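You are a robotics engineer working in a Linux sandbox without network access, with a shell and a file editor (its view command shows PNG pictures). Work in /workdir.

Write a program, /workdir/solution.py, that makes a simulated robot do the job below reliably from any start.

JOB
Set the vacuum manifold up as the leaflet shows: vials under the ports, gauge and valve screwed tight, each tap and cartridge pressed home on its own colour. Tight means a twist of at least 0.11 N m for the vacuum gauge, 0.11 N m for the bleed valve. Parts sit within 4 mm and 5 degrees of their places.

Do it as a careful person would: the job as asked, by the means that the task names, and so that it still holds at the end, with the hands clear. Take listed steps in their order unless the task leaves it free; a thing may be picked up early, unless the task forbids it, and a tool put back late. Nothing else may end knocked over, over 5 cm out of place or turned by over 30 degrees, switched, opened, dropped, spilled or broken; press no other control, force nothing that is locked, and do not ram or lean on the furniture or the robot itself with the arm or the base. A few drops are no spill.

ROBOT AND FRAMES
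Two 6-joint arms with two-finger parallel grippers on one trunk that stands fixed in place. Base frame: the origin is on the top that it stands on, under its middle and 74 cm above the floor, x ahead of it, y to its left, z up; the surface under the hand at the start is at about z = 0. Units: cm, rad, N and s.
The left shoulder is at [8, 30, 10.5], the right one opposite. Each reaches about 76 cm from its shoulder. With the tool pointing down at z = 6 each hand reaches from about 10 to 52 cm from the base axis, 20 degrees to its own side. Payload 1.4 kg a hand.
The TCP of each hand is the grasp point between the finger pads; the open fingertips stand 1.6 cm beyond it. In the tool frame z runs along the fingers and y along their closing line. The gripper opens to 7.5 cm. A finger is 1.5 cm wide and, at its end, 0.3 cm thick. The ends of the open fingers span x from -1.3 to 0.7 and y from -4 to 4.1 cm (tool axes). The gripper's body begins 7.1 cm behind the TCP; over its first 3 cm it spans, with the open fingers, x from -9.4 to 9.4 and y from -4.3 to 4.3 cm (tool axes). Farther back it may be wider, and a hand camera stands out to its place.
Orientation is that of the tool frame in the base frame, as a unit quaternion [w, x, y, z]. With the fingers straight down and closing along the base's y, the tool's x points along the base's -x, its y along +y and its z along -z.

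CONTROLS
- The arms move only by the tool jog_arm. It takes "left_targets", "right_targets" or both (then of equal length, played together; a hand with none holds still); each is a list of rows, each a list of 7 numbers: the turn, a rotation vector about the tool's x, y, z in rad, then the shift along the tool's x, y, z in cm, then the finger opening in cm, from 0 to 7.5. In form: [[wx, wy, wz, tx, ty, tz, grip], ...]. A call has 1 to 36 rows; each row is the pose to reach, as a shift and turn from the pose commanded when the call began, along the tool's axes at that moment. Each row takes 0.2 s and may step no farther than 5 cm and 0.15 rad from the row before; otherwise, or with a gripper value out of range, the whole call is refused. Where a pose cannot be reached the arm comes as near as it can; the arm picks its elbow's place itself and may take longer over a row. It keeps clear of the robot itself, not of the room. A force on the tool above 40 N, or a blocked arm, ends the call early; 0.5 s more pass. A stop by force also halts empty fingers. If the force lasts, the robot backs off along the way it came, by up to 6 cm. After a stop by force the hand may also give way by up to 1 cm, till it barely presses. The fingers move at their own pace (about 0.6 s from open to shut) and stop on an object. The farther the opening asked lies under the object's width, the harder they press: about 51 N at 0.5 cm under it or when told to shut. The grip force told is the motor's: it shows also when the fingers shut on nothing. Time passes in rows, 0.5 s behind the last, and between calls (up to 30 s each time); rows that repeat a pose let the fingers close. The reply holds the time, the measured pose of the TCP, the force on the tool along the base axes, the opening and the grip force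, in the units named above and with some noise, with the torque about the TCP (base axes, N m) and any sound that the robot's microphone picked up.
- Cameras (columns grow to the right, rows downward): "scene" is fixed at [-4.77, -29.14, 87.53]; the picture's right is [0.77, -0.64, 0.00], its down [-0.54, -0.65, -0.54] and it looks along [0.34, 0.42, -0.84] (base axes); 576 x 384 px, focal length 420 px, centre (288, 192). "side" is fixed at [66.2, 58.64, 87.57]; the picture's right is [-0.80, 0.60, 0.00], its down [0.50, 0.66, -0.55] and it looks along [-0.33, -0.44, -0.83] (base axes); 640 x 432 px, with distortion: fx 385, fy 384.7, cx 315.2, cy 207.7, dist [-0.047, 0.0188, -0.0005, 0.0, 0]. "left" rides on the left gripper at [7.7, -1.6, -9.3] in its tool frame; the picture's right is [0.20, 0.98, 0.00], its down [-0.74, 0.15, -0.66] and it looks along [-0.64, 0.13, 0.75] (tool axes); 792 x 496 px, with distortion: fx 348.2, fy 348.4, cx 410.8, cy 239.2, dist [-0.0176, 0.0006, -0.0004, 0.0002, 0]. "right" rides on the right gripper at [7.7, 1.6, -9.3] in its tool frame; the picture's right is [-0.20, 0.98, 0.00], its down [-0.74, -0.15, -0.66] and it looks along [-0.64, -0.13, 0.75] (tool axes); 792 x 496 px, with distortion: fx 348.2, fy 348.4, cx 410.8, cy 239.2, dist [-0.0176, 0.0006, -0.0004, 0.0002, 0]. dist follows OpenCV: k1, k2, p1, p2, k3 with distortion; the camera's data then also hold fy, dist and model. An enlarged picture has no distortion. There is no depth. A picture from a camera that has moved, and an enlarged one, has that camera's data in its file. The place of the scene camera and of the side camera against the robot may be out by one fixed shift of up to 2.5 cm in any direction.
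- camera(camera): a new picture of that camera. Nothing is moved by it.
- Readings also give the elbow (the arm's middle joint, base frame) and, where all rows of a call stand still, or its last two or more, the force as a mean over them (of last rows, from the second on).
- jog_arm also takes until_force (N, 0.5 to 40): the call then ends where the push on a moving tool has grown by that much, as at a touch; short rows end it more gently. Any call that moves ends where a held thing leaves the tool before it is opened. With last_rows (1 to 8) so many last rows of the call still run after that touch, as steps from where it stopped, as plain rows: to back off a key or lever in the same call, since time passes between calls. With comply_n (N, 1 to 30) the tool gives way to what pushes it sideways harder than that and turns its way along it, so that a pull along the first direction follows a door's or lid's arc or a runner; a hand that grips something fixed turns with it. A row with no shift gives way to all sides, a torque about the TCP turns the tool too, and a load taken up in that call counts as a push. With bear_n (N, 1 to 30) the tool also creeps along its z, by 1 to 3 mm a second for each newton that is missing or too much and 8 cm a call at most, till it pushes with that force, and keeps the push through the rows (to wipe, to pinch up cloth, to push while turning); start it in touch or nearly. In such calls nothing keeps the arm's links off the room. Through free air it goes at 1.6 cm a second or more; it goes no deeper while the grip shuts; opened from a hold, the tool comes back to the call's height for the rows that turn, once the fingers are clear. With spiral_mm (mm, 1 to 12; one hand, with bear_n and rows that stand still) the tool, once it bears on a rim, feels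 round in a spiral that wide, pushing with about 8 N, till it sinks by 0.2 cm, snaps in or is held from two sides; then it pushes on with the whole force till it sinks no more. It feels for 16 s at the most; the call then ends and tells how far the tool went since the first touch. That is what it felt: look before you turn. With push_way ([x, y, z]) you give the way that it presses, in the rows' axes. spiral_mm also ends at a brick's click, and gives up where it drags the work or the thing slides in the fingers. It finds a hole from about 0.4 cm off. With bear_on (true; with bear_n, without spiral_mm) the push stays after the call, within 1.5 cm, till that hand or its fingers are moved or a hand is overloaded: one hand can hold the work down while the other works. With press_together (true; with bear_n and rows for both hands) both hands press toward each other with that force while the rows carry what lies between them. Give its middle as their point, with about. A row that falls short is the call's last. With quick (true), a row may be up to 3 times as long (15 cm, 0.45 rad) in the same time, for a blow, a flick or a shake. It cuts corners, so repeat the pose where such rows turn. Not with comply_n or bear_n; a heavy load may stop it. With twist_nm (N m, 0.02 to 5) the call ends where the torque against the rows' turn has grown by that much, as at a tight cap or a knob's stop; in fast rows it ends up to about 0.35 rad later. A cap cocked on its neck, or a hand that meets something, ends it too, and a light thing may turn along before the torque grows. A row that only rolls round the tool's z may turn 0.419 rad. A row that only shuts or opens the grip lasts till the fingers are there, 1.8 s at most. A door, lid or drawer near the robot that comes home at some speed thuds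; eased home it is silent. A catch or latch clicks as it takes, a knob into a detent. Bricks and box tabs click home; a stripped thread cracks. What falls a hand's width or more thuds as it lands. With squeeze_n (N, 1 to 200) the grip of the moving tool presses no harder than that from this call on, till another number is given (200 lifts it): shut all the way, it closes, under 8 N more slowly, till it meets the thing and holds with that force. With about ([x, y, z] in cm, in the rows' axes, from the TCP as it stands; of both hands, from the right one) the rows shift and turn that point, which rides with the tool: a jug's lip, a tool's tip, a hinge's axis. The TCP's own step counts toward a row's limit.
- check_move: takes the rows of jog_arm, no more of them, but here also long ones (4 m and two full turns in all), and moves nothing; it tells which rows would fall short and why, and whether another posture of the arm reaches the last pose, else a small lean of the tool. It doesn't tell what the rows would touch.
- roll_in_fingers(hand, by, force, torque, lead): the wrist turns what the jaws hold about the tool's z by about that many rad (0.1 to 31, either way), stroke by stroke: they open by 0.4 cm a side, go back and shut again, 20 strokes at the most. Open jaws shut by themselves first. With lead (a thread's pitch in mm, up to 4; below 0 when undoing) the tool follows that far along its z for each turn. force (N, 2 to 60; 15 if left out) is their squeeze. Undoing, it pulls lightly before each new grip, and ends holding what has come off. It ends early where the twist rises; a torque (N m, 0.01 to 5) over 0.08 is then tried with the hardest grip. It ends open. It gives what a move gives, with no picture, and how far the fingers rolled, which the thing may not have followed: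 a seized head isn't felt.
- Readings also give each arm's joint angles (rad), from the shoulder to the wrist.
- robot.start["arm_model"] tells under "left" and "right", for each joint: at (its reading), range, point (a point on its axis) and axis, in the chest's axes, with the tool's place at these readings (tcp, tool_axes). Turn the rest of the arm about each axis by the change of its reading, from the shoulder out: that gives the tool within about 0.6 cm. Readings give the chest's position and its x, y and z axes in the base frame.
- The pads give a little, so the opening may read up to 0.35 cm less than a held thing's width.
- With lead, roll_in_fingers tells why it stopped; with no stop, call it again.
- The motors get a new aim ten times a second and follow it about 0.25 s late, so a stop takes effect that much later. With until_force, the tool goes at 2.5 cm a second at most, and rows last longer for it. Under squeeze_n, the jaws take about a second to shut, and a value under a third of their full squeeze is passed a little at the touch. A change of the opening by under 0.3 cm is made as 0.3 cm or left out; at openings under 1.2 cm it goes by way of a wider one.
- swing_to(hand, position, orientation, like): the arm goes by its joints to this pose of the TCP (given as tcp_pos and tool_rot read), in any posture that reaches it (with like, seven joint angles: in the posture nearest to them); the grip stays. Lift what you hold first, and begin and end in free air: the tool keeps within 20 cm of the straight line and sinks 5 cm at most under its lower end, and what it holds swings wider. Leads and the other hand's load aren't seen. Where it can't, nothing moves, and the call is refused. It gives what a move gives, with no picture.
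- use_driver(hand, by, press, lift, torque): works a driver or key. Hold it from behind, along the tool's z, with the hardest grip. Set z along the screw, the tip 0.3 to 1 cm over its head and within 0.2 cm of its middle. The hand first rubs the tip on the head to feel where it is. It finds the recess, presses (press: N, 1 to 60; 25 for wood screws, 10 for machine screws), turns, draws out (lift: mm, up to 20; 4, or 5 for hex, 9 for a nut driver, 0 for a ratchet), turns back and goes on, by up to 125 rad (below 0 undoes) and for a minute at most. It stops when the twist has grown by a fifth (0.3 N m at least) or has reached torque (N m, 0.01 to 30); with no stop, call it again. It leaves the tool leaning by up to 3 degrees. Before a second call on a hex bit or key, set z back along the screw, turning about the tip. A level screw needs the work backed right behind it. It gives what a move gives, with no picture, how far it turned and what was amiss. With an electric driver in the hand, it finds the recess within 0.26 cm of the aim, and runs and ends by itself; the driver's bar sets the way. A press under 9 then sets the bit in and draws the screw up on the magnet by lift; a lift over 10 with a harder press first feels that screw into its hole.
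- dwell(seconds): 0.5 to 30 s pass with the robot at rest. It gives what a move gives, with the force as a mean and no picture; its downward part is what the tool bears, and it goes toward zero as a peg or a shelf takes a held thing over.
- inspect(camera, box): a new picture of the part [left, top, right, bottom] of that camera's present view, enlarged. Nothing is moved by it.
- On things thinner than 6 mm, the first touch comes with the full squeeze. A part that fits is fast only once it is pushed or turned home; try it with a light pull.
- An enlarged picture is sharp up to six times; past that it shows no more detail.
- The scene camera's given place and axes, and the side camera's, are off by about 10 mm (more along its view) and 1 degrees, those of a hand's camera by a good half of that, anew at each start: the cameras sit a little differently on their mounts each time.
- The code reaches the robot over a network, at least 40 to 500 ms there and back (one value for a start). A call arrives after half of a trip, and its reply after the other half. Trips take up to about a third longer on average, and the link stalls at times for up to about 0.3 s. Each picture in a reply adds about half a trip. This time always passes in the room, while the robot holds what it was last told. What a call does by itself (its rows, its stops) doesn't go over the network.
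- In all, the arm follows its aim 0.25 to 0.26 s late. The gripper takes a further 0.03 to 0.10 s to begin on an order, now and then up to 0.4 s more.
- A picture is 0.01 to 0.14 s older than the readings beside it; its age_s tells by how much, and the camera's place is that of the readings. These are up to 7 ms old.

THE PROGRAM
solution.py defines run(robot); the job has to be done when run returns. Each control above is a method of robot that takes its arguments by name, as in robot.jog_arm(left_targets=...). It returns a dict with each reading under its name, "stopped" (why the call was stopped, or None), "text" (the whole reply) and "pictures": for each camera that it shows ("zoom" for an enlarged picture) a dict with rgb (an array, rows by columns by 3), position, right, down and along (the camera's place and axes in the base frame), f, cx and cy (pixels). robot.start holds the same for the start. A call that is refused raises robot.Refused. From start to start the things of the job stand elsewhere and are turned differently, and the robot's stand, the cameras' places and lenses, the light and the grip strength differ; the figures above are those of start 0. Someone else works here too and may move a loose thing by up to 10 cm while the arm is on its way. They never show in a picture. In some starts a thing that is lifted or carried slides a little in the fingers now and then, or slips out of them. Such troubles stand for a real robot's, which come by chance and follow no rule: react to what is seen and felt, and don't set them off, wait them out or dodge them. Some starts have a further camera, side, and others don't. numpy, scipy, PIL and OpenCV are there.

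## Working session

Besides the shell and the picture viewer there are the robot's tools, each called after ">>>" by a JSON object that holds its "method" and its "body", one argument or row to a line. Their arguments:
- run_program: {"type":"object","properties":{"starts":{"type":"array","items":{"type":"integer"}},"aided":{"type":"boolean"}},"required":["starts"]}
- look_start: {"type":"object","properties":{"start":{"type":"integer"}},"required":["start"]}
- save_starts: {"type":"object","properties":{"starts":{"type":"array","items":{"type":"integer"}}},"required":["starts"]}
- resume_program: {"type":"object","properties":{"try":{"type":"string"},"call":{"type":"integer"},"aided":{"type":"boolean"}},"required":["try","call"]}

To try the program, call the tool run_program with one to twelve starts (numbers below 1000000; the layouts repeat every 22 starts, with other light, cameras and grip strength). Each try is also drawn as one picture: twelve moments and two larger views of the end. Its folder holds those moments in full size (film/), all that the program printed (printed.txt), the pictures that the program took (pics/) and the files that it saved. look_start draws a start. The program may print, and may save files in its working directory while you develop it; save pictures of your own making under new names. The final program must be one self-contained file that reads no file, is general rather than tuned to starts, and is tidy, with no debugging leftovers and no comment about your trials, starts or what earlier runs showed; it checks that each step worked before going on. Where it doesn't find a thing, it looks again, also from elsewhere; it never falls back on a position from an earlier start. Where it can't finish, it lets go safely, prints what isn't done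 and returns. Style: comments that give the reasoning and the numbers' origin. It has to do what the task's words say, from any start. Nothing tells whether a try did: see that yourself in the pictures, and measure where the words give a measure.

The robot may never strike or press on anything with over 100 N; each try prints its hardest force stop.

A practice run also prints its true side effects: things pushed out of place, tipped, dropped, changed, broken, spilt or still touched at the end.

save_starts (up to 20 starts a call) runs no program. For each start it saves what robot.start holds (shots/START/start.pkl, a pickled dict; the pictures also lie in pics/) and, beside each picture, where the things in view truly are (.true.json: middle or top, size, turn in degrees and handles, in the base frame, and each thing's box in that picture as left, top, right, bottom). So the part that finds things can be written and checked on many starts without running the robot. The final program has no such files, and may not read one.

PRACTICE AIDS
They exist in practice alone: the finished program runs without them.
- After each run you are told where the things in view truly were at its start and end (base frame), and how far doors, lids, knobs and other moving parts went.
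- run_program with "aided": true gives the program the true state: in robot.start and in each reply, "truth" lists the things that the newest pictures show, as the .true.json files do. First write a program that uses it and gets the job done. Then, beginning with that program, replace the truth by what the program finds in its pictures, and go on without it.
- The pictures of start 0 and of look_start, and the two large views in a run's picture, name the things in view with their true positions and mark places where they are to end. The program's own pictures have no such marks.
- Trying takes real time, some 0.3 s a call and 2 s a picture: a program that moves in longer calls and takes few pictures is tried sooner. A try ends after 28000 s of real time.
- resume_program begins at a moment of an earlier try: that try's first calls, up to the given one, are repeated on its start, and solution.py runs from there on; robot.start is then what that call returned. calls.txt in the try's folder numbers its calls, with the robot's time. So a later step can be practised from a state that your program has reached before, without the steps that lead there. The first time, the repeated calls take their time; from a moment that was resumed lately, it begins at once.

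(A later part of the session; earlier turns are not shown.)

```bash
cd /workdir; cat src/e_world.py src/f_arm.py
```

```text
from d_calib import *  #dev


# ======================================================================================
# The things on the bench, the hand as a cloud of balls, and the room between them
# ======================================================================================

class Thing:
    """Something on the bench. pose is None while it is not known where it is."""

    def __init__(self, name, shape, kind=None, colour=None):
        self.name, self.shape, self.kind, self.colour = name, shape, kind or name, colour
        self.holder = self.grip = None      # the arm that has it, and the tool's pose in the thing's frame
        self.width = 0.0                    # between the jaws that hold it
        self.misses = 0                     # tries to set it in, since it was taken up
        self.presses = self.snaps = 0       # tries to push it home; snaps that were heard in them, less pops
        self.regrips = 0                    # times that it was put down on the way
        self.pose = self.mark = self.last_pose = None
        self.failed = []                    # hands and tool poses with which a try went wrong
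        self.score = 0.0                    # the share of its edges that showed when it was found

    @property
    def pose(self):
        return self._pose

    @pose.setter
    def pose(self, M):
        self._pose, self.solids = None, []
        if M is not None:
            self._pose = self.last_pose = trued(M)
            self.solids = self.shape.placed(self._pose)

    def balls(self):
        """Balls (x, y, z, radius) that fill its solids, or for a plate line its rim."""
        out = []
        for s in self.shape.solids:
            a, b, h = s.half
            if not s.is_round:
                r = min(h, 0.5)
                P = rectangle(span(max(a - r, 0)), span(max(b - r, 0)), r - h, int(a * 2) + 1, int(b * 2) + 1, corner=-0.2)
            elif h < 0.6 * a:
                r = max(h, 0.2)
                P = circle(0, 0, 0, max(a - r, 0), 10)
            else:
                r, P = a, line([0, 0, min(a / 2 - h, -0.01)], [0, 0, max(h - a / 2, 0.01)], int(2 * h / a))
            out.append(np.c_[apply(s.M, P[:, :3]), np.full(len(P), r)])
        return np.vstack(out)


# A finger's outline, measured in the hand's own pictures: z, its edge toward -x, and its thickness there.
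# The other edge is straight, at x = 0.74, and the pad is flat.
FINGER = np.array([[-6.7, -9.4, 2.4], [-5.5, -9.4, 2.4], [-3.7, -5.0, 1.6], [-1.5, -2.8, 0.7], [0.1, -1.35, 0.42],
                   [1.07, -0.54, 0.27], [TIP, -0.3, 0.25]])
FINGER_BACK = 0.74


def finger_balls():
    """One finger, with its pad in the plane y = 0."""
    out, z = [], TIP - 0.125
    while z > -6:
        edge, thick = (np.interp(z, FINGER[:, 0], FINGER[:, k]) for k in (1, 2))
        r = thick / 2
        count = 2 + int((FINGER_BACK - edge - thick) / max(thick, 0.4))
        out += [(x, r, z, r) for x in np.linspace(edge + r, FINGER_BACK - r, count)]
        if r > 0.25:        # the balls round the edges off: put the edges back
            out += [(edge + 0.1, 0.1, z, 0.1), (FINGER_BACK - 0.1, thick - 0.1, z, 0.1), (FINGER_BACK - 0.1, 0.1, z, 0.1)]
        z -= 0.3 + 0.3 * thick
    return np.array(out)


FINGER_BALLS = finger_balls()


@functools.lru_cache(maxsize=64)
def hand_balls(side, opening):
    """Fingers, rail, motor and camera. What is far from the fingertips is made fatter, as it errs more."""
    y = -2.0 * SIDES[side]
    rail = [(x, v, -7.9, 1.5) for x in np.linspace(-8.5, -0.3, 6) for v in np.linspace(-3.2, 3.2, 5)]
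    motor = [(-4.4, 0, z, 3.6) for z in (-11.5, -14, -16.6)] + [(-8.3, v, -10, 1.8) for v in (-1.5, 1.5)]
    camera = [(x, y + v, z, 1.6) for x, z in ((8.6, -10.5), (9.7, -11.5), (8.6, -12.2)) for v in (-1.1, 1.1)]
    stalk = [(x, y * x / 9, -12, 2.0) for x in (0.5, 3, 5.5)]
    fingers = [(FINGER_BALLS + [0, opening / 2, 0, 0]) * [1, s, 1, 1] for s in (-1, 1)]
    balls = np.vstack([*fingers, rail, motor, camera, stalk])
    balls[:, 3] += 0.03 * np.maximum(-1.5 - balls[:, 2], 0)
    return balls


@functools.lru_cache(maxsize=64)
def hand_solids(opening):
    """What of the hand hides things from a camera."""
    out = [box((-9.6, 0.8), span(4), (-9, -6.7)), cone(-20, -9, 3.2, x=-4.4)]
    for z0, z1 in ((0.5, TIP), (-0.3, 0.5), (-1.5, -0.3), (-2.6, -1.5), (-3.8, -2.6), (-6.7, -3.8)):
        edge, thick = (np.interp(z0, FINGER[:, 0], FINGER[:, k]) for k in (1, 2))
        out += [box((edge, FINGER_BACK), span(thick / 2, s * (opening + thick) / 2), (z0, z1)) for s in (-1, 1)]
    return out


def room_between(solids, P, radii, cap):
    """The least gap, up to cap, between the solids and each set of balls (P: sets x balls x 3)."""
    least = np.full(P.shape[:2], float(cap)).ravel()
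    points, reach = P.reshape(-1, 3), np.tile(radii, len(P))
    low, high = (points - reach[:, None] - cap).T.copy(), (points + reach[:, None] + cap).T.copy()
    first, last = low.min(1, initial=np.inf), high.max(1, initial=-np.inf)
    for s in solids:
        a, b = s.centre - s.extent, s.centre + s.extent
        if (a < last).all() and (b > first).all():
            near = np.flatnonzero((low[2] < b[2]) & (low[1] < b[1]) & (high[1] > a[1]))
            near = near[(low[0, near] < b[0]) & (high[0, near] > a[0]) & (high[2, near] > a[2])]
            if len(near):
                least[near] = np.minimum(least[near], s.gap(points[near]) - reach[near])
    return least.reshape(P.shape[:2]).min(1)


LINK_RADIUS = 4.6


def furniture():
    """The arms' feet and plates, and the scene camera's stand, as the side camera shows them."""
    out = [cone(0, 7, 6.5), rod(np.array([0, 0, 5.0]), np.array([-6, -6, 60]), 5)]
    for s in SIDES.values():
        out += [box((1, 10.8), span(10.5, 30 * s), (0, 1)), cone(0, 14, 5.2, x=6, y=30 * s)]
    return out


class World:
    def __init__(self):
        self.things, self.arms, self.fixed = {}, {}, furniture()

    def add(self, thing):
        self.things[thing.name] = thing
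        return thing

    def solids(self, but=()):
        return [s for t in self.things.values() if t not in but and t.holder is None for s in t.solids]

    def opaque(self, but=()):
        return [s for t in self.things.values() if t not in but and t.holder is None
                and t.kind not in ("tank", "vial", "unseen") for s in t.solids]

    def screens(self, picture, but=()):
        """All that can hide a thing in this picture."""
        return picture.robot + self.opaque(but)

    def room(self, arm, Q, opening, cap=1.0, but=(), load=None):
        """The least gap round the arm in each of the postures Q, and the height of the hand's lowest point.
        but: things that do not count; an arm among them counts as parked. load: balls that it carries (tool frame)."""
        F = arm.model.frames(Q)
        balls = hand_balls(arm.side, round(float(opening), 1))
        balls = balls if load is None else np.vstack([balls, load])
        P = apply(F[-1], balls[:, :3])
        shoulder, elbow, wrist, hand = (F[k][:, None, :3, 3] for k in (1, 2, 3, 4))
        t = np.linspace(0, 1, 7)[:, None]
        links = np.concatenate([shoulder + t[3:] * (elbow - shoulder), elbow + t[1:] * (wrist - elbow), hand], 1)
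        others = [s for other in self.arms.values() if other is not arm
                  for q in ([other.parked] if other in but else [other.q, *other.planned]) for s in other.berth(q)]
        gap = room_between(self.fixed + others + self.solids(but), np.concatenate([P, links], 1),
                           np.r_[balls[:, 3], np.full(links.shape[1], LINK_RADIUS)], cap)
        # The hand, and above all its camera, can also meet its own arm.
        big = (balls[:, 3] > 1) & (balls[:, 3] < 3)
        for a, b, size in ((shoulder, elbow, LINK_RADIUS), (elbow, wrist, LINK_RADIUS - 1)):
            along = np.clip(((P[:, big] - a) * (b - a)).sum(2) / ((b - a) ** 2).sum(2), 0, 1)
            own = norm(P[:, big] - a - along[..., None] * (b - a), axis=2) - balls[big, 3] - size
            gap = np.minimum(gap, np.where(own.min(1) < 0, own.min(1), cap))
        return gap, (P[..., 2] - balls[:, 3] - 0.2 * (balls[:, 3] > 1)).min(1)
from e_world import *  #dev


# ======================================================================================
# Moving a soft arm with friction to a fraction of a millimetre
# ======================================================================================

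# Measured on the arms, joint by joint.
STIFFNESS = np.array([80, 80, 80, 10, 10, 10.0])                        # N m for each rad that a joint lags
PLAY = np.array([0.0039, 0.001, 0.0004, 0.0012, 0.0015, 0.0021])        # rad by which a link trails its motor
# A motor trails its aim (rad) by its friction, by an offset, and by a sag that grows with the lever of the weight.
LAG = np.array([[0.0063, 0, 0], [0.0106, -0.006, 0.017], [0.0135, -0.005, 0.005], [0.013, -0.001, -0.002],
                [0.015, 0, 0], [0.014, 0, 0]])
FLEX = 0.085            # under a load, a link gives way against its motor by this share of the motor's lag
MOST_WIND = np.array([0.2, 0.2, 0.2, 0.5, 0.5, 0.5])                    # rad of lag, beyond which the arm counts as blocked
WEIGHTS = {"cover": 3.4, "rack": 1.5, "gauge": 0.8, "valve": 0.8}       # N, by the sag that they cause
SCATTER = 0.0035        # rad. Joints stick and slip, so any move ends about this far off, and no smaller one can be made.


class Trouble(Exception):
    """A step did not go as planned. The job looks again and tries anew."""


class NoWay(Trouble):
    """A move that cannot be made. Nothing has moved."""


class Stopped(Trouble):
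    """The robot has ended a move early."""


class Arm:
    """q: the joints' angles less their play. aim: the joints of the pose that was last commanded."""

    def __init__(self, robot, model):
        self.robot, self.model, self.side = robot, model, model.side
        self.lag, self.lag_doubt = LAG.copy(), np.tile(np.diag([0.002, 0.006, 0.009]) ** 2, (6, 1, 1))
        self.way = np.zeros(6)
        self.q = self.read = self.aim = joints_of(self.side, robot.start[self.side + "_joint angles"])
        self.grip, self.adrift, self.load = 7.5, True, None
        self.snaps = 0                      # how often a push fit was heard to take, less how often one came out
        self.planned = []                   # postures that the other arm is to keep clear of
        self.parked = np.array([1.25 * (self.side == "left"), -0.45, 1.4, 1.2, 0, 0])
        self.take(robot.start)

    def take(self, reply):
        read = joints_of(self.side, reply[self.side + "_joint angles"])
        pull, friction, moved = self.aim - self.sag(read) - read, self.lag[:, 0], read - self.read
        self.way = np.where((np.abs(pull) > 0.6 * friction) & (np.abs(moved) > 2 * PLAY), np.sign(pull),
                            np.clip(self.way + moved / PLAY, -1, 1))
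        strain = pull - np.clip(pull, -friction, friction) + self.bearing(read)
        self.read, self.q = read, read - PLAY * self.way - FLEX * strain
        self.opening = reply[self.side + "_opening"]
        self.force, self.torque = (np.array(reply[self.side + name]) for name in ("_wrist_force", "_torque"))
        heard = str(reply.get("heard"))
        self.snaps += len(re.findall("snap|click", heard)) - heard.count("pop")

    @property
    def tool(self):
        return self.model.tool(self.q)

    def lag_terms(self, q, way):
        return np.c_[way, np.ones(6), np.r_[0, self.model.weight(q), 0, 0]]

    def wind(self, q, point):
        """By how much each joint has to be wound up for each newton that a point on the tool presses down with."""
        return -jacobian(self.side, q, point)[..., 5, :] / 100 / STIFFNESS

    def strength(self, q, point):
        """How hard that point can press (N)."""
        wind = self.wind(q, point)
        room = np.minimum(np.where(wind > 0, Q_HIGH - q, q - Q_LOW) - 0.02, MOST_WIND)
        return (np.maximum(room, 0.02) / (np.abs(wind) + 1e-6)).min(-1)

    def bearing(self, q):
        """The wind that bears the load's weight."""
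        weight = 0 if self.load is None else WEIGHTS.get(self.load.kind, 0)
        return -weight * self.wind(q, apply(inv(self.load.grip), 2.4 * EZ)) if weight else np.zeros(6)

    def sag(self, q):
        return (self.lag * self.lag_terms(q, np.zeros(6))).sum(1) + self.bearing(q)

    def links(self, F, margins):
        out = []
        for k, radius in zip((1, 2, 3), LINK_RADIUS + np.array(margins)):
            out += [rod(F[k][:3, 3], F[k + 1][:3, 3], radius), cone(-radius, radius, radius).moved(F[k + 1])]
        return out

    def solids(self, q=None):
        """What of the arm hides things from a camera."""
        F = self.model.frames(self.q if q is None else q)
        hand = hand_solids(round(self.opening, 1)) + [box((0, 10.6), span(3.6), (-13, -9.7))]
        return self.links(F, [0, 0, 0]) + [s.moved(F[-1]) for s in hand]

    def berth(self, q):
        """What the other arm keeps out of. The robot itself refuses to bring a wrist within 5 cm of an upper arm."""
        F = self.model.frames(q)
        load = [] if self.load is None else self.load.shape.placed(F[-1] @ inv(self.load.grip))
        hand = box((-11.5, 13), span(8), (-17, TIP + 2)).moved(F[-1])
        return self.links(F, [5, 3, 2.5]) + [cone(-10, 8, 9).moved(F[0]), hand] + load

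    def anchor(self, q=None):
        """Rows count from the commanded pose, which is not told after a stop. A swing sets it anew."""
        q = np.clip(self.read + self.sag(self.read) if q is None else q, Q_LOW + 0.004, Q_HIGH - 0.004)
        M = forward(self.side, q)
        try:
            self.take(self.robot.swing_to(hand=self.side, position=M[:3, 3].tolist(), like=reading_of(self.side, q),
                                          orientation=np.roll(Rotation.from_matrix(M[:3, :3]).as_quat(), 1).tolist()))
        except self.robot.Refused:      # the stop has left the command at about the measured pose
            q = self.read
        self.aim, self.adrift = q, False

    def jog(self, rows, aim, **options):
        """Send rows that end at the joint angles aim. Where they are cut short, the commanded pose is not known."""
        rows = np.c_[rows, np.full(len(rows), self.grip)].tolist()
        try:
            reply, self.aim = self.robot.jog_arm(**{self.side + "_targets": rows}, **options), aim
        except self.robot.Refused as refusal:
            raise NoWay(f"the robot refused: {refusal}")
        short = re.search(r"short by ([\d.]+) cm and ([\d.]+) rad", reply["text"])
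        stopped = reply["stopped"] or short and (float(short[1]) > 0.3 or float(short[2]) > 0.04)
        if stopped:
            self.aim = joints_of(self.side, reply[self.side + "_joint angles"])
        self.adrift |= bool(short or stopped)
        self.take(reply)
        if stopped:
            raise Stopped(f"the {self.side} arm stopped: {reply['stopped'] or short[0]}")

    def send(self, aims, **options):
        """Command these joint angles, one row each, with more rows between them where a step is too long."""
        aims = np.vstack([self.aim, np.clip(aims, Q_LOW + 0.004, Q_HIGH - 0.004)])
        while True:
            poses = forward(self.side, aims)
            steps = to_twist(inv(poses[:-1]) @ poses[1:])
            long = np.flatnonzero((norm(steps[:, :3], axis=1) > 0.135) | (norm(steps[:, 3:], axis=1) > 4.8))
            if not len(long):
                break
            aims = np.insert(aims, long + 1, (aims[long] + aims[long + 1]) / 2, 0)
        at = 0
        while at < len(aims) - 1:
            rows = to_twist(inv(poses[at]) @ poses[at:at + 37])
            fits = norm(np.diff(rows[:, :3], axis=0), axis=1) < 0.149      # far round, rotation vectors part faster
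            rows = rows[1:1 + (len(fits) if fits.all() else fits.argmin())]
            at += len(rows)
            self.jog(rows, aims[at], **options)

    def follow(self, Q, free=True, **options):
        """Lead the joints through the angles Q, each by as much as it trails. free: nothing will be touched."""
        if self.adrift:
            self.anchor()
        lead = self.lag[:, 0] + PLAY
        start = last = self.q
        way, aims = np.clip((self.aim - self.sag(start) - start) / lead, -1, 1), []
        for q in Q:
            way, last = np.clip(way + 2 * (q - last) / SCATTER, -1, 1), q
            aims.append(q + self.sag(q) + FLEX * self.bearing(q) + lead * way)
        self.send(aims, **options)
        if free and not self.adrift:        # a Kalman filter for each joint learns its lag from where it has come to rest
            travelled = np.abs(np.array(Q) - start).max(0)
            self.lag_doubt[:, 1, 1] += (0.002 + 0.01 * min(travelled.max(), 0.4)) ** 2
            lags = self.aim - self.read - self.bearing(self.read)
            for j, terms in enumerate(self.lag_terms(self.read, way)):
                # A lag that is far off the usual one means that the arm has touched something after all.
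                if abs(way[j]) == 1 and travelled[j] > SCATTER and abs(lags[j] - LAG[j] @ terms) < 0.035:
                    shared = self.lag_doubt[j] @ terms
                    gain = shared / (terms @ shared + SCATTER ** 2)
                    self.lag[j] += gain * (lags[j] - self.lag[j] @ terms)
                    self.lag_doubt[j] -= np.outer(gain, shared)

    def line(self, M, step=0.5):
        """Joint angles along the straight line from the tool's pose to M."""
        move = to_twist(inv(self.tool) @ M)
        count = int(max(norm(move[3:]) / step, norm(move[:3]) / (0.08 * step))) + 1
        Q, room = self.model.solve(self.tool @ from_twist(np.outer(np.arange(1, count + 1) / count, move)))
        if room[-1] < -0.03:
            raise NoWay(f"the {self.side} arm cannot reach there")
        return np.clip(Q, Q_LOW, Q_HIGH)

    def move(self, M, step=0.5, free=True):
        self.follow(self.line(M, step), free)

    def miss(self, M, point):
        """How far a point on the tool is from where it would be at the tool pose M."""
        return apply(self.tool, point) - apply(M, point)

    def settle(self, M, point, within, tries, height=0.3, free=True):
        """Bring a point on the tool to where it is at the tool pose M. height: how much that counts against sideways.
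        Each joint that moves brings its scatter in, so only those are moved that do more good than that."""
        weights = np.array([4, 4, 4, 1, 1, height])
        for _ in range(tries):
            error = np.r_[to_twist(M @ inv(self.tool))[:3], -self.miss(M, point)] * weights
            if norm(error) < within:
                break
            J, steps = jacobian(self.side, self.q, point) * weights[:, None], []
            for used in np.array(list(itertools.product((0, 1), repeat=6)))[1:]:
                step = np.linalg.solve((J * used).T @ (J * used) + np.eye(6), (J * used).T @ error)
                steps.append((norm(error - J @ step) ** 2 + norm(0.7 * SCATTER * J * used) ** 2, step))
            left, step = min(steps, key=lambda s: s[0])
            if left > norm(error) ** 2:
                break
            self.follow([np.clip(self.q + step, Q_LOW, Q_HIGH)] * 2, free)
        return self.miss(M, point)

    def push(self, forces, point, q=None):
        """Press straight down with a point of the tool that is in touch, in the posture q, with one force (N) after
        the other. Each joint is wound up by its own share of the torque, so no part of the push goes sideways."""
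        if self.adrift:
            self.anchor()
        q, aims = self.q if q is None else q, [self.aim]
        for force in forces:
            wind = min(force, self.strength(q, point)) * self.wind(q, point)
            aim = q + self.sag(q) + (1 + FLEX) * wind + np.clip(wind / 0.02, -1, 1) * self.lag[:, 0] / 2
            aims += list(np.linspace(aims[-1], aim, 3 + int(np.abs(aim - aims[-1]).max() / 0.06))[1:])
        self.send(aims[1:])

    def set_grip(self, opening, squeeze=None):
        self.grip = float(np.clip(opening, 0, 7.5))
        self.jog(np.zeros((2, 6)), self.aim, **({} if squeeze is None else {"squeeze_n": squeeze}))
```

```bash
cd /workdir; cat src/i_find.py
```

```text
from h_eyes import *  #dev


# ======================================================================================
# Finding things in many calibrated pictures at once. What is really at a point in space
# shows there from every side, and what only lies behind it does not.
# ======================================================================================

PAINTS = [*COLOURS, "brass", "dark", "glass"]


@functools.lru_cache(maxsize=48)
def paints(picture):
    """At half size, from 0 to 255: how surely each pixel shows each of the paints (in two sets of four)."""
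    image = cv2.resize(picture.image, None, fx=0.5, fy=0.5, interpolation=cv2.INTER_AREA)
    light, green = image[..., 0], image[..., 3]
    grey = np.clip(3 - 10 * norm(image[..., 1:3], axis=2) / (light + 12), 0, 1)
    plain = cv2.erode(grey, np.ones((3, 3), np.uint8)) * (light > 30)
    # A vial is thin: the median round it is the tint of what lies behind.
    glass = (green - cv2.medianBlur(np.clip(green + 40, 0, 255).astype(np.uint8), 31) + 37) / 9 * plain
    dark = (0.45 - light / np.percentile(light, 70)) / 0.15 * grey
    layers = [colour_share(image, colour) for colour in (*COLOURS.values(), BRASS)] + [dark, glass]
    return [(np.clip(np.stack(layers[k:k + 4], -1), 0, 1) * 255).astype(np.uint8) for k in (0, 4)]


class View:
    """A picture, and how far its camera sees in each direction past the things that are known."""

    def __init__(self, picture, screens):
        self.picture, self.eye = picture, picture.pose[:3, 3]
        u, v = np.meshgrid(*(np.arange(1.5, n, 4) for n in picture.size))
        free = 150 * free_sight(screens, self.eye + 150 * picture.rays(np.stack([u, v], -1)), self.eye)
        self.depth = cv2.erode(free.reshape(u.shape).astype(np.float32), np.ones((3, 3), np.uint8))

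    def look(self, P):
        """The pixels of points (rows x columns x 3), and weights: 0 where hidden, less from afar."""
        uv, far = self.picture.project(P), norm(P - self.eye, axis=-1)
        shown = self.picture.inside(uv) & (sample(self.depth, uv / 4 - 0.375) > far - 0.8)
        ahead = (P - self.eye) @ self.picture.pose[:3, 2] > 4
        return uv, (shown * ahead * np.minimum(self.picture.f / 11 / far, 1) ** 2).astype(np.float32)


def lattice(low, high, step):
    return np.stack(np.meshgrid(*(np.arange(a, b + 1e-6, step) for a, b in zip(low, high)), indexing="ij"), -1)


def fused(views, P, measure):
    """The mean over the views of measure(picture, pixels) at each point. A point that few of them show counts less."""
    total, weights, rows = 0, 0.5, P.reshape(len(P), -1, 3)
    for view in views:
        uv, weight = view.look(rows)
        total, weights = total + measure(view.picture, uv) * weight[..., None], weights + weight[..., None]
    return (total / weights).reshape(P.shape[:-1] + (-1,))


def paint_at(picture, uv):
    return np.concatenate([sample(four, uv / 2 - 0.25) for four in paints(picture)], -1) / np.float32(255)


def best_views(views, point, count):
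    """Those that show a point best, from sides as different as may be."""
    worth = np.array([view.look(point + lattice([-1, -1, 0], [1, 1, 0], 1)[:, :, 0])[1].mean() for view in views])
    sides, chosen = unit([view.eye - point for view in views]), []
    while len(chosen) < count and worth.max() > 0.03:
        k = worth.argmax()
        chosen.append(views[k])
        worth = worth * np.clip(angle_between(sides, sides[k]) / 0.5, 0.4, 1) * (np.arange(len(views)) != k)
    return chosen


def peaks(field, least, apart):
    """Indices of a field's local maxima over least, the highest first."""
    found = np.argwhere((field == ndimage.maximum_filter(field, 2 * apart + 1)) & (field > least))
    return found[np.argsort(-field[tuple(found.T)])]


# -------------------------------------------------------------------------- big things

def edge_directions(picture, uv):
    """An edge's direction as a complex number of twice its angle, so that both its signs add up."""
    grey = np.log(picture.at(uv)[..., 0] + 10)
    twice = (cv2.Sobel(grey, -1, 0, 1) + 1j * cv2.Sobel(grey, -1, 1, 0)) ** 2
    return (twice / (np.abs(twice) + 0.1 ** 2))[..., None]


def matches(maps, step, points, weights, count, yaws):
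    """Where a pattern of points lies best on one of these maps: the merit, the map's number and the pose on it.
    weights(yaw): those of the points."""
    size = [fft.next_fast_len(n + int(norm(points, axis=1).max() / step)) for n in maps.shape[1:]]
    spectra = fft.fft2(maps.astype(np.complex64), size)
    best, turns = np.zeros((2, *maps.shape), np.float32)
    for yaw in yaws:
        kernel = np.zeros(size, np.complex64)
        np.add.at(kernel, tuple(np.round(points @ rot(yaw * EZ)[:2, :2].T / step).astype(int).T), weights(yaw))
        merit = fft.ifft2(spectra * fft.fft2(kernel).conj()).real[:, :maps.shape[1], :maps.shape[2]]
        best, turns = np.maximum(best, merit), np.where(merit > best, np.float32(yaw), turns)
    return [(best[n, i, j], n, flat(step * i, step * j, float(turns[n, i, j]))) for n, i, j in peaks(best, 0, 4)[:count]]


def edge_guesses(views, planes, size, edges, step, yaws):
    """The merits and poses at which a thing's edges, which are all at one height, lie best in one of these planes."""
    grid, angles = lattice([0, 0, 0], [*size[:2], 0], step)[:, :, 0], np.arctan2(edges[:, 7], edges[:, 6])
    maps = np.array([ndimage.gaussian_filter(fused(views, apply(M, grid), edge_directions)[..., 0], 0.6) for M in planes])
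    return [(merit, planes[n] @ M @ shift(0, 0, -edges[0, 2]))
            for merit, n, M in matches(maps, step, edges[:, :2], lambda yaw: np.exp(2j * (angles + yaw)), 3, yaws)]


def both_ways(guesses):
    return [M @ turn(EZ, yaw) for M in guesses for yaw in (0, PI)]


def top_edges(plate):
    edges = plate.shape.edges
    return edges[edges[:, 2] == (RACK_TOP if plate.kind == "rack" else COVER_TOP)]


def plate_guesses(plate, views, low, high, foot):
    """The rack or the cover, by the edges of its top. foot: the height that it stands at."""
    edges = top_edges(plate)
    found = edge_guesses(views, [shift(*low[:2], foot + edges[0, 2])], high - low, edges, 0.35, np.radians(np.arange(0, 360, 3)))
    return both_ways(M for _, M in found)


def fallen_guesses(plate, views, middle):
    """A plate that has fallen may lean on anything, so its edges are sought in planes of every slope up to 45 degrees.
    Their steps leave no edge more than 1 cm out of a plane, which the views' different sides can bear."""
    views, found = best_views(views, middle, 5), []
    for ring in range(4):
        for heading in np.linspace(0, 2 * PI, 6 * ring, endpoint=False) if ring else [0]:
            slope = turn(rot(heading * EZ) @ EX, 0.24 * ring)
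            planes = [shift(middle) @ slope @ shift(-22, -22, up) for up in np.arange(-7 - 2 * ring, 8 + 2 * ring, 2)]
            found += edge_guesses(views, planes, [44, 44], top_edges(plate), 0.5, np.radians(np.arange(0, 360, 4)))
    found = [(merit, M) for merit, M in found if -1.5 < foot_height(plate, M) < TANK_TOP + 1]
    return both_ways(M for _, M in sorted(found, key=lambda f: -f[0])[:8])


def tank_guesses(views, low, high):
    """Its walls are greener than the air round them."""
    P = lattice([*low[:2], 2.5], [*high[:2], 8], 0.5)[:, :, ::3]
    field = fused(views, P, lambda picture, uv: np.clip(picture.at(uv)[..., 3:], -10, 25)).mean(2)[..., 0]
    rings = [rectangle(*(span(half + out) for half in TANK_HALF), 0, 44, 22)[:, :2] for out in (-0.4, 1.2)]
    signs = np.repeat([1, -1], len(rings[0]))
    found = matches(field[None], 0.5, np.vstack(rings), lambda yaw: signs, 2, np.radians(np.arange(0, 180, 3)))
    return both_ways(shift(*low[:2], 0) @ M for _, _, M in found)


def fit_big(thing, guesses, views, world, level=True):
    """The best fit of a thing from several guesses."""
    results, screens = [], lambda picture: world.screens(picture, [thing])
    prior = spread([0.05, 0.05, 3], [1, 1, 0.02]) if level else spread([8, 6, 3], 1)
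    for M in guesses:
        pictures = [v.picture for v in best_views(views, M[:3, 3] + 4 * EZ, 10)]
        result = fit(thing.shape, M, pictures, prior, narrowing(2 if thing.kind == "leaflet" else 1, 0.15), screens)
        if thing.kind == "tank":
            result.score = (result.score + fit(tank_shape(False), result.pose, pictures, spread(0.01, 0.01), [0.15], screens).score) / 2
        result.score -= 20 / max(result.seen, 20)
        results.append(result)
    return max(results, key=lambda r: r.score, default=Fit(None, None, 0, 0))


# ------------------------------------------------------------------------------- parts

class Kind:
    """paint: what gives it away (None: its colour), from low to high along its axis.
    rests: for each way to rest on the bench, the slope of its axis and the height of the paint's middle."""

    def __init__(self, paint, low, high, *rests):
        self.paint, self.low, self.high, self.rests = paint, low, high, np.array(rests)
        self.middle = (low + high) / 2
        self.poses = [shift(0, 0, height) @ turn(EY, PI / 2 - slope) @ shift(0, 0, -self.middle) for slope, height in rests]


KINDS = {"tap": Kind(None, 0.78, 3.58, (0, 0.59)), "cartridge": Kind(None, 3.79, 7.4, (0.04, 0.98)),
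         "valve": Kind("brass", 0.6, 3.17, (0, 1.3), (0.54, 1.33), (-PI / 2, 1.285), (PI / 2, 1.885)),
         "gauge": Kind("dark", 1.5, 3.3, (0, 2.085), (0.78, 1.99), (PI / 2, 2.4), (-PI / 2, 0.9)),
         "vial": Kind("glass", 0, 7.5, (PI / 2, 3.75), (0, 0.8))}
SURE = 0.56     # a true fit finds 50 to 80 % of the edges, and one of a wrong part seldom over 45 %


def middle_of(thing, M=None):
    return apply(thing.pose if M is None else M, EZ * (KINDS[thing.kind].middle if thing.kind in KINDS else 4))


def probes(thing):
    """Points in a part's paint and points just outside, round the paint's middle, with their weights."""
    kind = KINDS[thing.kind]
    solids = [s for s in thing.shape.solids if s.is_round and kind.low < s.centre[2] < kind.high]
    P = lattice([-3, -3, kind.low - 1], [3, 3, kind.high + 1], 0.25).reshape(-1, 3)
    gap = np.min([s.gap(P) for s in solids], 0)
    P = [RANDOM.choice(P[keep], n) for keep, n in ((gap < -0.15, 30), ((gap > 0.4) & (gap < 0.7), 60))]
    return np.vstack(P) - EZ * kind.middle, np.r_[np.full(30, 1 / 30), np.full(60, -1 / 60)]


def paint_on(thing, M, views):
    """How much of its own paint these views show where a part at M would have it: 0.5 to 0.9 if it is there."""
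    kind = KINDS[thing.kind]
    P = apply(M, np.vstack([circle(0, 0, z, 0.3, 4)[:, :3] for z in np.linspace(kind.low + 0.5, kind.high - 0.5, 7)]))
    return fused(views, P[None], paint_at)[..., PAINTS.index(thing.colour or kind.paint)].mean()


def best_lay(thing, cloud, corner, seed, rest=None):
    """The pose of a part's middle that lays its paint best over a cloud of that paint (cells of 0.3 cm), and how well.
    Random tries are drawn ever closer round the best ones."""
    points, weights = probes(thing)
    kind, n = KINDS[thing.kind], 900 if rest is None else 300
    free = np.array([1, 1, rest is None, 1, rest is None])       # x, y, z, heading, slope
    tries = np.c_[seed + RANDOM.normal(0, 0.2 * (kind.high - kind.low), (n, 3)), RANDOM.uniform(-PI, PI, (n, 2)) * [1, 0.5]]
    if rest is not None:
        tries[:, [4, 2]] = rest
    for size in (0.3, 0.15, 0.08, 0):
        M = shift(tries[:, :3]) @ turn(EZ, tries[:, 3]) @ turn(EY, PI / 2 - tries[:, 4])
        merit = ndimage.map_coordinates(cloud, ((apply(M, points) - corner) / 0.3).T, order=1).T @ weights
        best = tries[np.argsort(-merit)[:15]]
        tries = np.r_[best, RANDOM.choice(best, n // 2) + size * free * RANDOM.normal(size=(n // 2, 5))]
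    return M[merit.argmax()], merit.max()


def fit_part(thing, M, pictures, screens, prior, reaches):
    """As fit, but the prior is on the part's middle, along the base axes."""
    A = adjoint(inv(M) @ shift(middle_of(thing, M)))
    return fit(thing.shape, M, pictures, A @ prior @ A.T, reaches, screens)


def fit_lever(thing, M, pictures, screens, reach):
    """Seek a tap's lever all round."""
    return max((fit(thing.shape, M @ turn(EZ, k * PI / 4), pictures, spread([1, 1, 20], 0.03), (2 * reach, reach), screens)
                for k in range(8)), key=lambda r: r.score)


def foot_height(thing, M):
    """The height of the lowest point of a thing at M."""
    heights = []
    for s in thing.shape.placed(M):
        up = np.abs(s.M[2, :3])
        heights.append(s.centre[2] - (s.half[0] * norm(up[:2]) + s.half[2] * up[2] if s.is_round else up @ s.half))
    return min(heights)


def swept(thing, point, headings, slopes, pictures, screens):
    """Of the poses with these headings and slopes that touch the bench near a point, the two whose edges show best."""
    moves, found = lattice([-2.25, -2.25, 0], [2.25, 2.25, 0], 0.25).reshape(-1, 3), []
    for heading, slope in itertools.product(headings, slopes):
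        M = flat(*point[:2], heading) @ turn(EY, PI / 2 - slope) @ flat(0, 0, PI / 2, -KINDS[thing.kind].middle)
        M = shift(0, 0, -foot_height(thing, M)) @ M
        middle, merit, count = middle_of(thing, M), np.zeros(len(moves)), 40
        for o in (Outline(p, thing.shape, M, screens(p)) for p in pictures[:4]):
            if len(o.points) > 8:
                shifts = o.picture.project(middle + moves) - o.picture.project(middle[None])
                merit, count = merit + len(o.points) * o.support(shifts, max(0.18 * o.scale, 1.5), 30), count + len(o.points)
        found.append((merit.max() / count, shift(moves[merit.argmax()]) @ M))
    return [M for _, M in sorted(found, key=lambda f: -f[0])[:2]]


def fit_seed(thing, views, seed, world):
    """The best fit of a part near a point, or None. It most likely rests on the bench, but it may lean on something."""
    kind, near = KINDS[thing.kind], best_views(views, seed, 10)
    if len(near) < 2:
        return None
    reach = min(kind.high - kind.low + 1.5, 6)
    cells = lattice(np.maximum(seed - reach, [-99, -99, 0.1]), seed + reach, 0.3)
    cloud = fused(near, cells, paint_at)[..., PAINTS.index(thing.colour or kind.paint)]
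    pictures, few = [v.picture for v in near[:6]], cells[::3, ::3, ::3].reshape(-1, 3)
    screens = {p: [s for s in world.screens(p) if hidden([s], few, p.pose[:3, 3], -0.5).any()] for p in pictures}.get

    def judged(guesses, rests):
        prior = spread([2, 2, 15], [0.4, 0.4, 0.15]) if rests else spread(12, 0.4)
        result = max((fit_part(thing, G, pictures, screens, prior, narrowing(0.6, 0.14)) for G in guesses), key=lambda r: r.score)
        if thing.kind == "tap" and result.score > 0.3:
            result = fit_lever(thing, result.pose, pictures, screens, 0.14)
        result.score -= 10 / max(result.seen, 10)
        if thing.kind != "gauge":       # edges alone do not tell blue from purple, or a vial from a plate's rim
            result.score -= 3 * max(0.4 - paint_on(thing, result.pose, near), 0)
        if not rests:       # it cannot float
            balls = apply(result.pose, thing.balls[:, :3])
            result.score -= 0.08 if room_between(world.solids(), balls[None], thing.balls[:, 3], 1)[0] < 0.4 else 0.3
        return result

    best = Fit(None, None, 0, -1)
    for rest in [*kind.rests, None]:
        if thing.kind in BOSSES and rest is not None:
            # The knob and the dial are about as high as wide, so their clouds tell little about their axes.
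            guesses = swept(thing, seed, np.arange(1 if abs(rest[0]) > 1 else 14) * PI / 7, rest[:1], pictures, screens)
        else:
            M, merit = best_lay(thing, cloud, cells[0, 0, 0], seed, rest)
            ends = [M, M @ turn(EX, PI) if rest is None else shift(M[:3, 3]) @ turn(EZ, PI) @ pose(M[:3, :3])]
            guesses = [G @ shift(0, 0, -kind.middle) for G in ends if merit > 0.12]
        if guesses:
            best = max(best, judged(guesses, rest is not None), key=lambda r: r.score)
        if best.score > 0.75:
            break
    # Where only a part of it fits, the cloud may have misled. It may also lean on something, with one end down.
    for slopes, enough in (([kind.rests[0, 0]], 0.68), ([-0.9, -0.6, -0.3, 0.3, 0.6, 0.9], SURE)):
        if 0.22 < best.score < enough and thing.kind not in BOSSES:
            headings = np.arctan2(best.pose[1, 2], best.pose[0, 2]) + np.add.outer([0, PI], [-0.2, 0, 0.2]).ravel()
            guesses = swept(thing, middle_of(thing, best.pose), headings, slopes, pictures, screens)
            best = max(best, judged(guesses, len(slopes) == 1), key=lambda r: r.score)
    return None if best.pose is None else best


def find_parts(world, views, parts, low, high):
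    """Give a pose to each of these parts that the views show within a box. Returns the places that need a closer look."""
    P = lattice(low, high, 0.7)
    clouds = fused(views, P, paint_at)
    known = [t for t in world.things.values() if t.holder is None and t.kind != "unseen"]

    def is_free(point, room):
        # The leaflet and the cover have the parts' colours printed on them.
        return all(s.gap(point) > (max(room, 1.2) if t.kind in ("leaflet", "cover") and 2 < point[2] < 11 else room)
                   for t in known for s in t.solids) and all(s.gap(point) > room for s in world.fixed)

    def assign(least):
        for result, alike in sorted(candidates, key=lambda c: -c[0].score):
            free = [t for t in alike if t.pose is None]
            if free and result.score > least and is_free(middle_of(free[0], result.pose), 0.3):
                free[0].pose, free[0].score = result.pose, result.score
                known.append(free[0])

    candidates, hints = [], {}
    for kind, paint in sorted({(t.kind, t.colour or KINDS[t.kind].paint) for t in parts}):
        alike = [t for t in parts if t.kind == kind and t.colour in (None, paint)]
        blur = {"vial": [0.6, 0.6, 2], "gauge": 1.5}.get(kind, 0.6)
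        field = ndimage.gaussian_filter(clouds[..., PAINTS.index(paint)], blur)
        seeds = [P[tuple(k)] for k in peaks(field, 0.14, 2 + (kind == "vial"))]
        if kind == "gauge":     # from above, little of it is dark: its dial's rim shows it better
            dials = edge_guesses(views, [shift(*low[:2], 3.3)], high - low, circle(0, 0, 3.3, 1.87, 40), 0.25, [0])
            seeds = [M[:3, 3] + 2.4 * EZ for _, M in dials] + seeds
        seeds = [seed for seed in seeds if is_free(seed, 0.8 if kind == "gauge" else 0)
                 or kind == "vial" and is_free(seed * [1, 1, 0] + 5 * EZ, 0.5)]
        good, hints[alike[0]] = [], seeds[:1 + len(alike)]
        for seed in seeds[:(6 if kind == "gauge" else 3) + 2 * len(alike)]:
            if len(good) < len(alike) and all(norm((seed - done)[:2]) > 1.5 for done in good):
                result = fit_seed(alike[0], views, seed, world)
                if result is not None and is_free(middle_of(alike[0], result.pose), 0.3):
                    candidates.append((result, alike))
                    middle = middle_of(alike[0], result.pose)
                    good += [middle] * bool(result.score > 0.62 and all(norm(middle - done) > 1 for done in good))
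        if kind == "cartridge":     # these come first, as a tap would fit their coloured halves too
            assign(0.45)
    assign(0.38)
    return ([middle_of(t) for t in parts if t.pose is not None and t.score < SURE] +
            [seed for t, seeds in hints.items() for seed in seeds if is_free(seed, 0.5)
             and any(u.pose is None and (u.kind, u.colour) == (t.kind, t.colour) for u in parts)])
```

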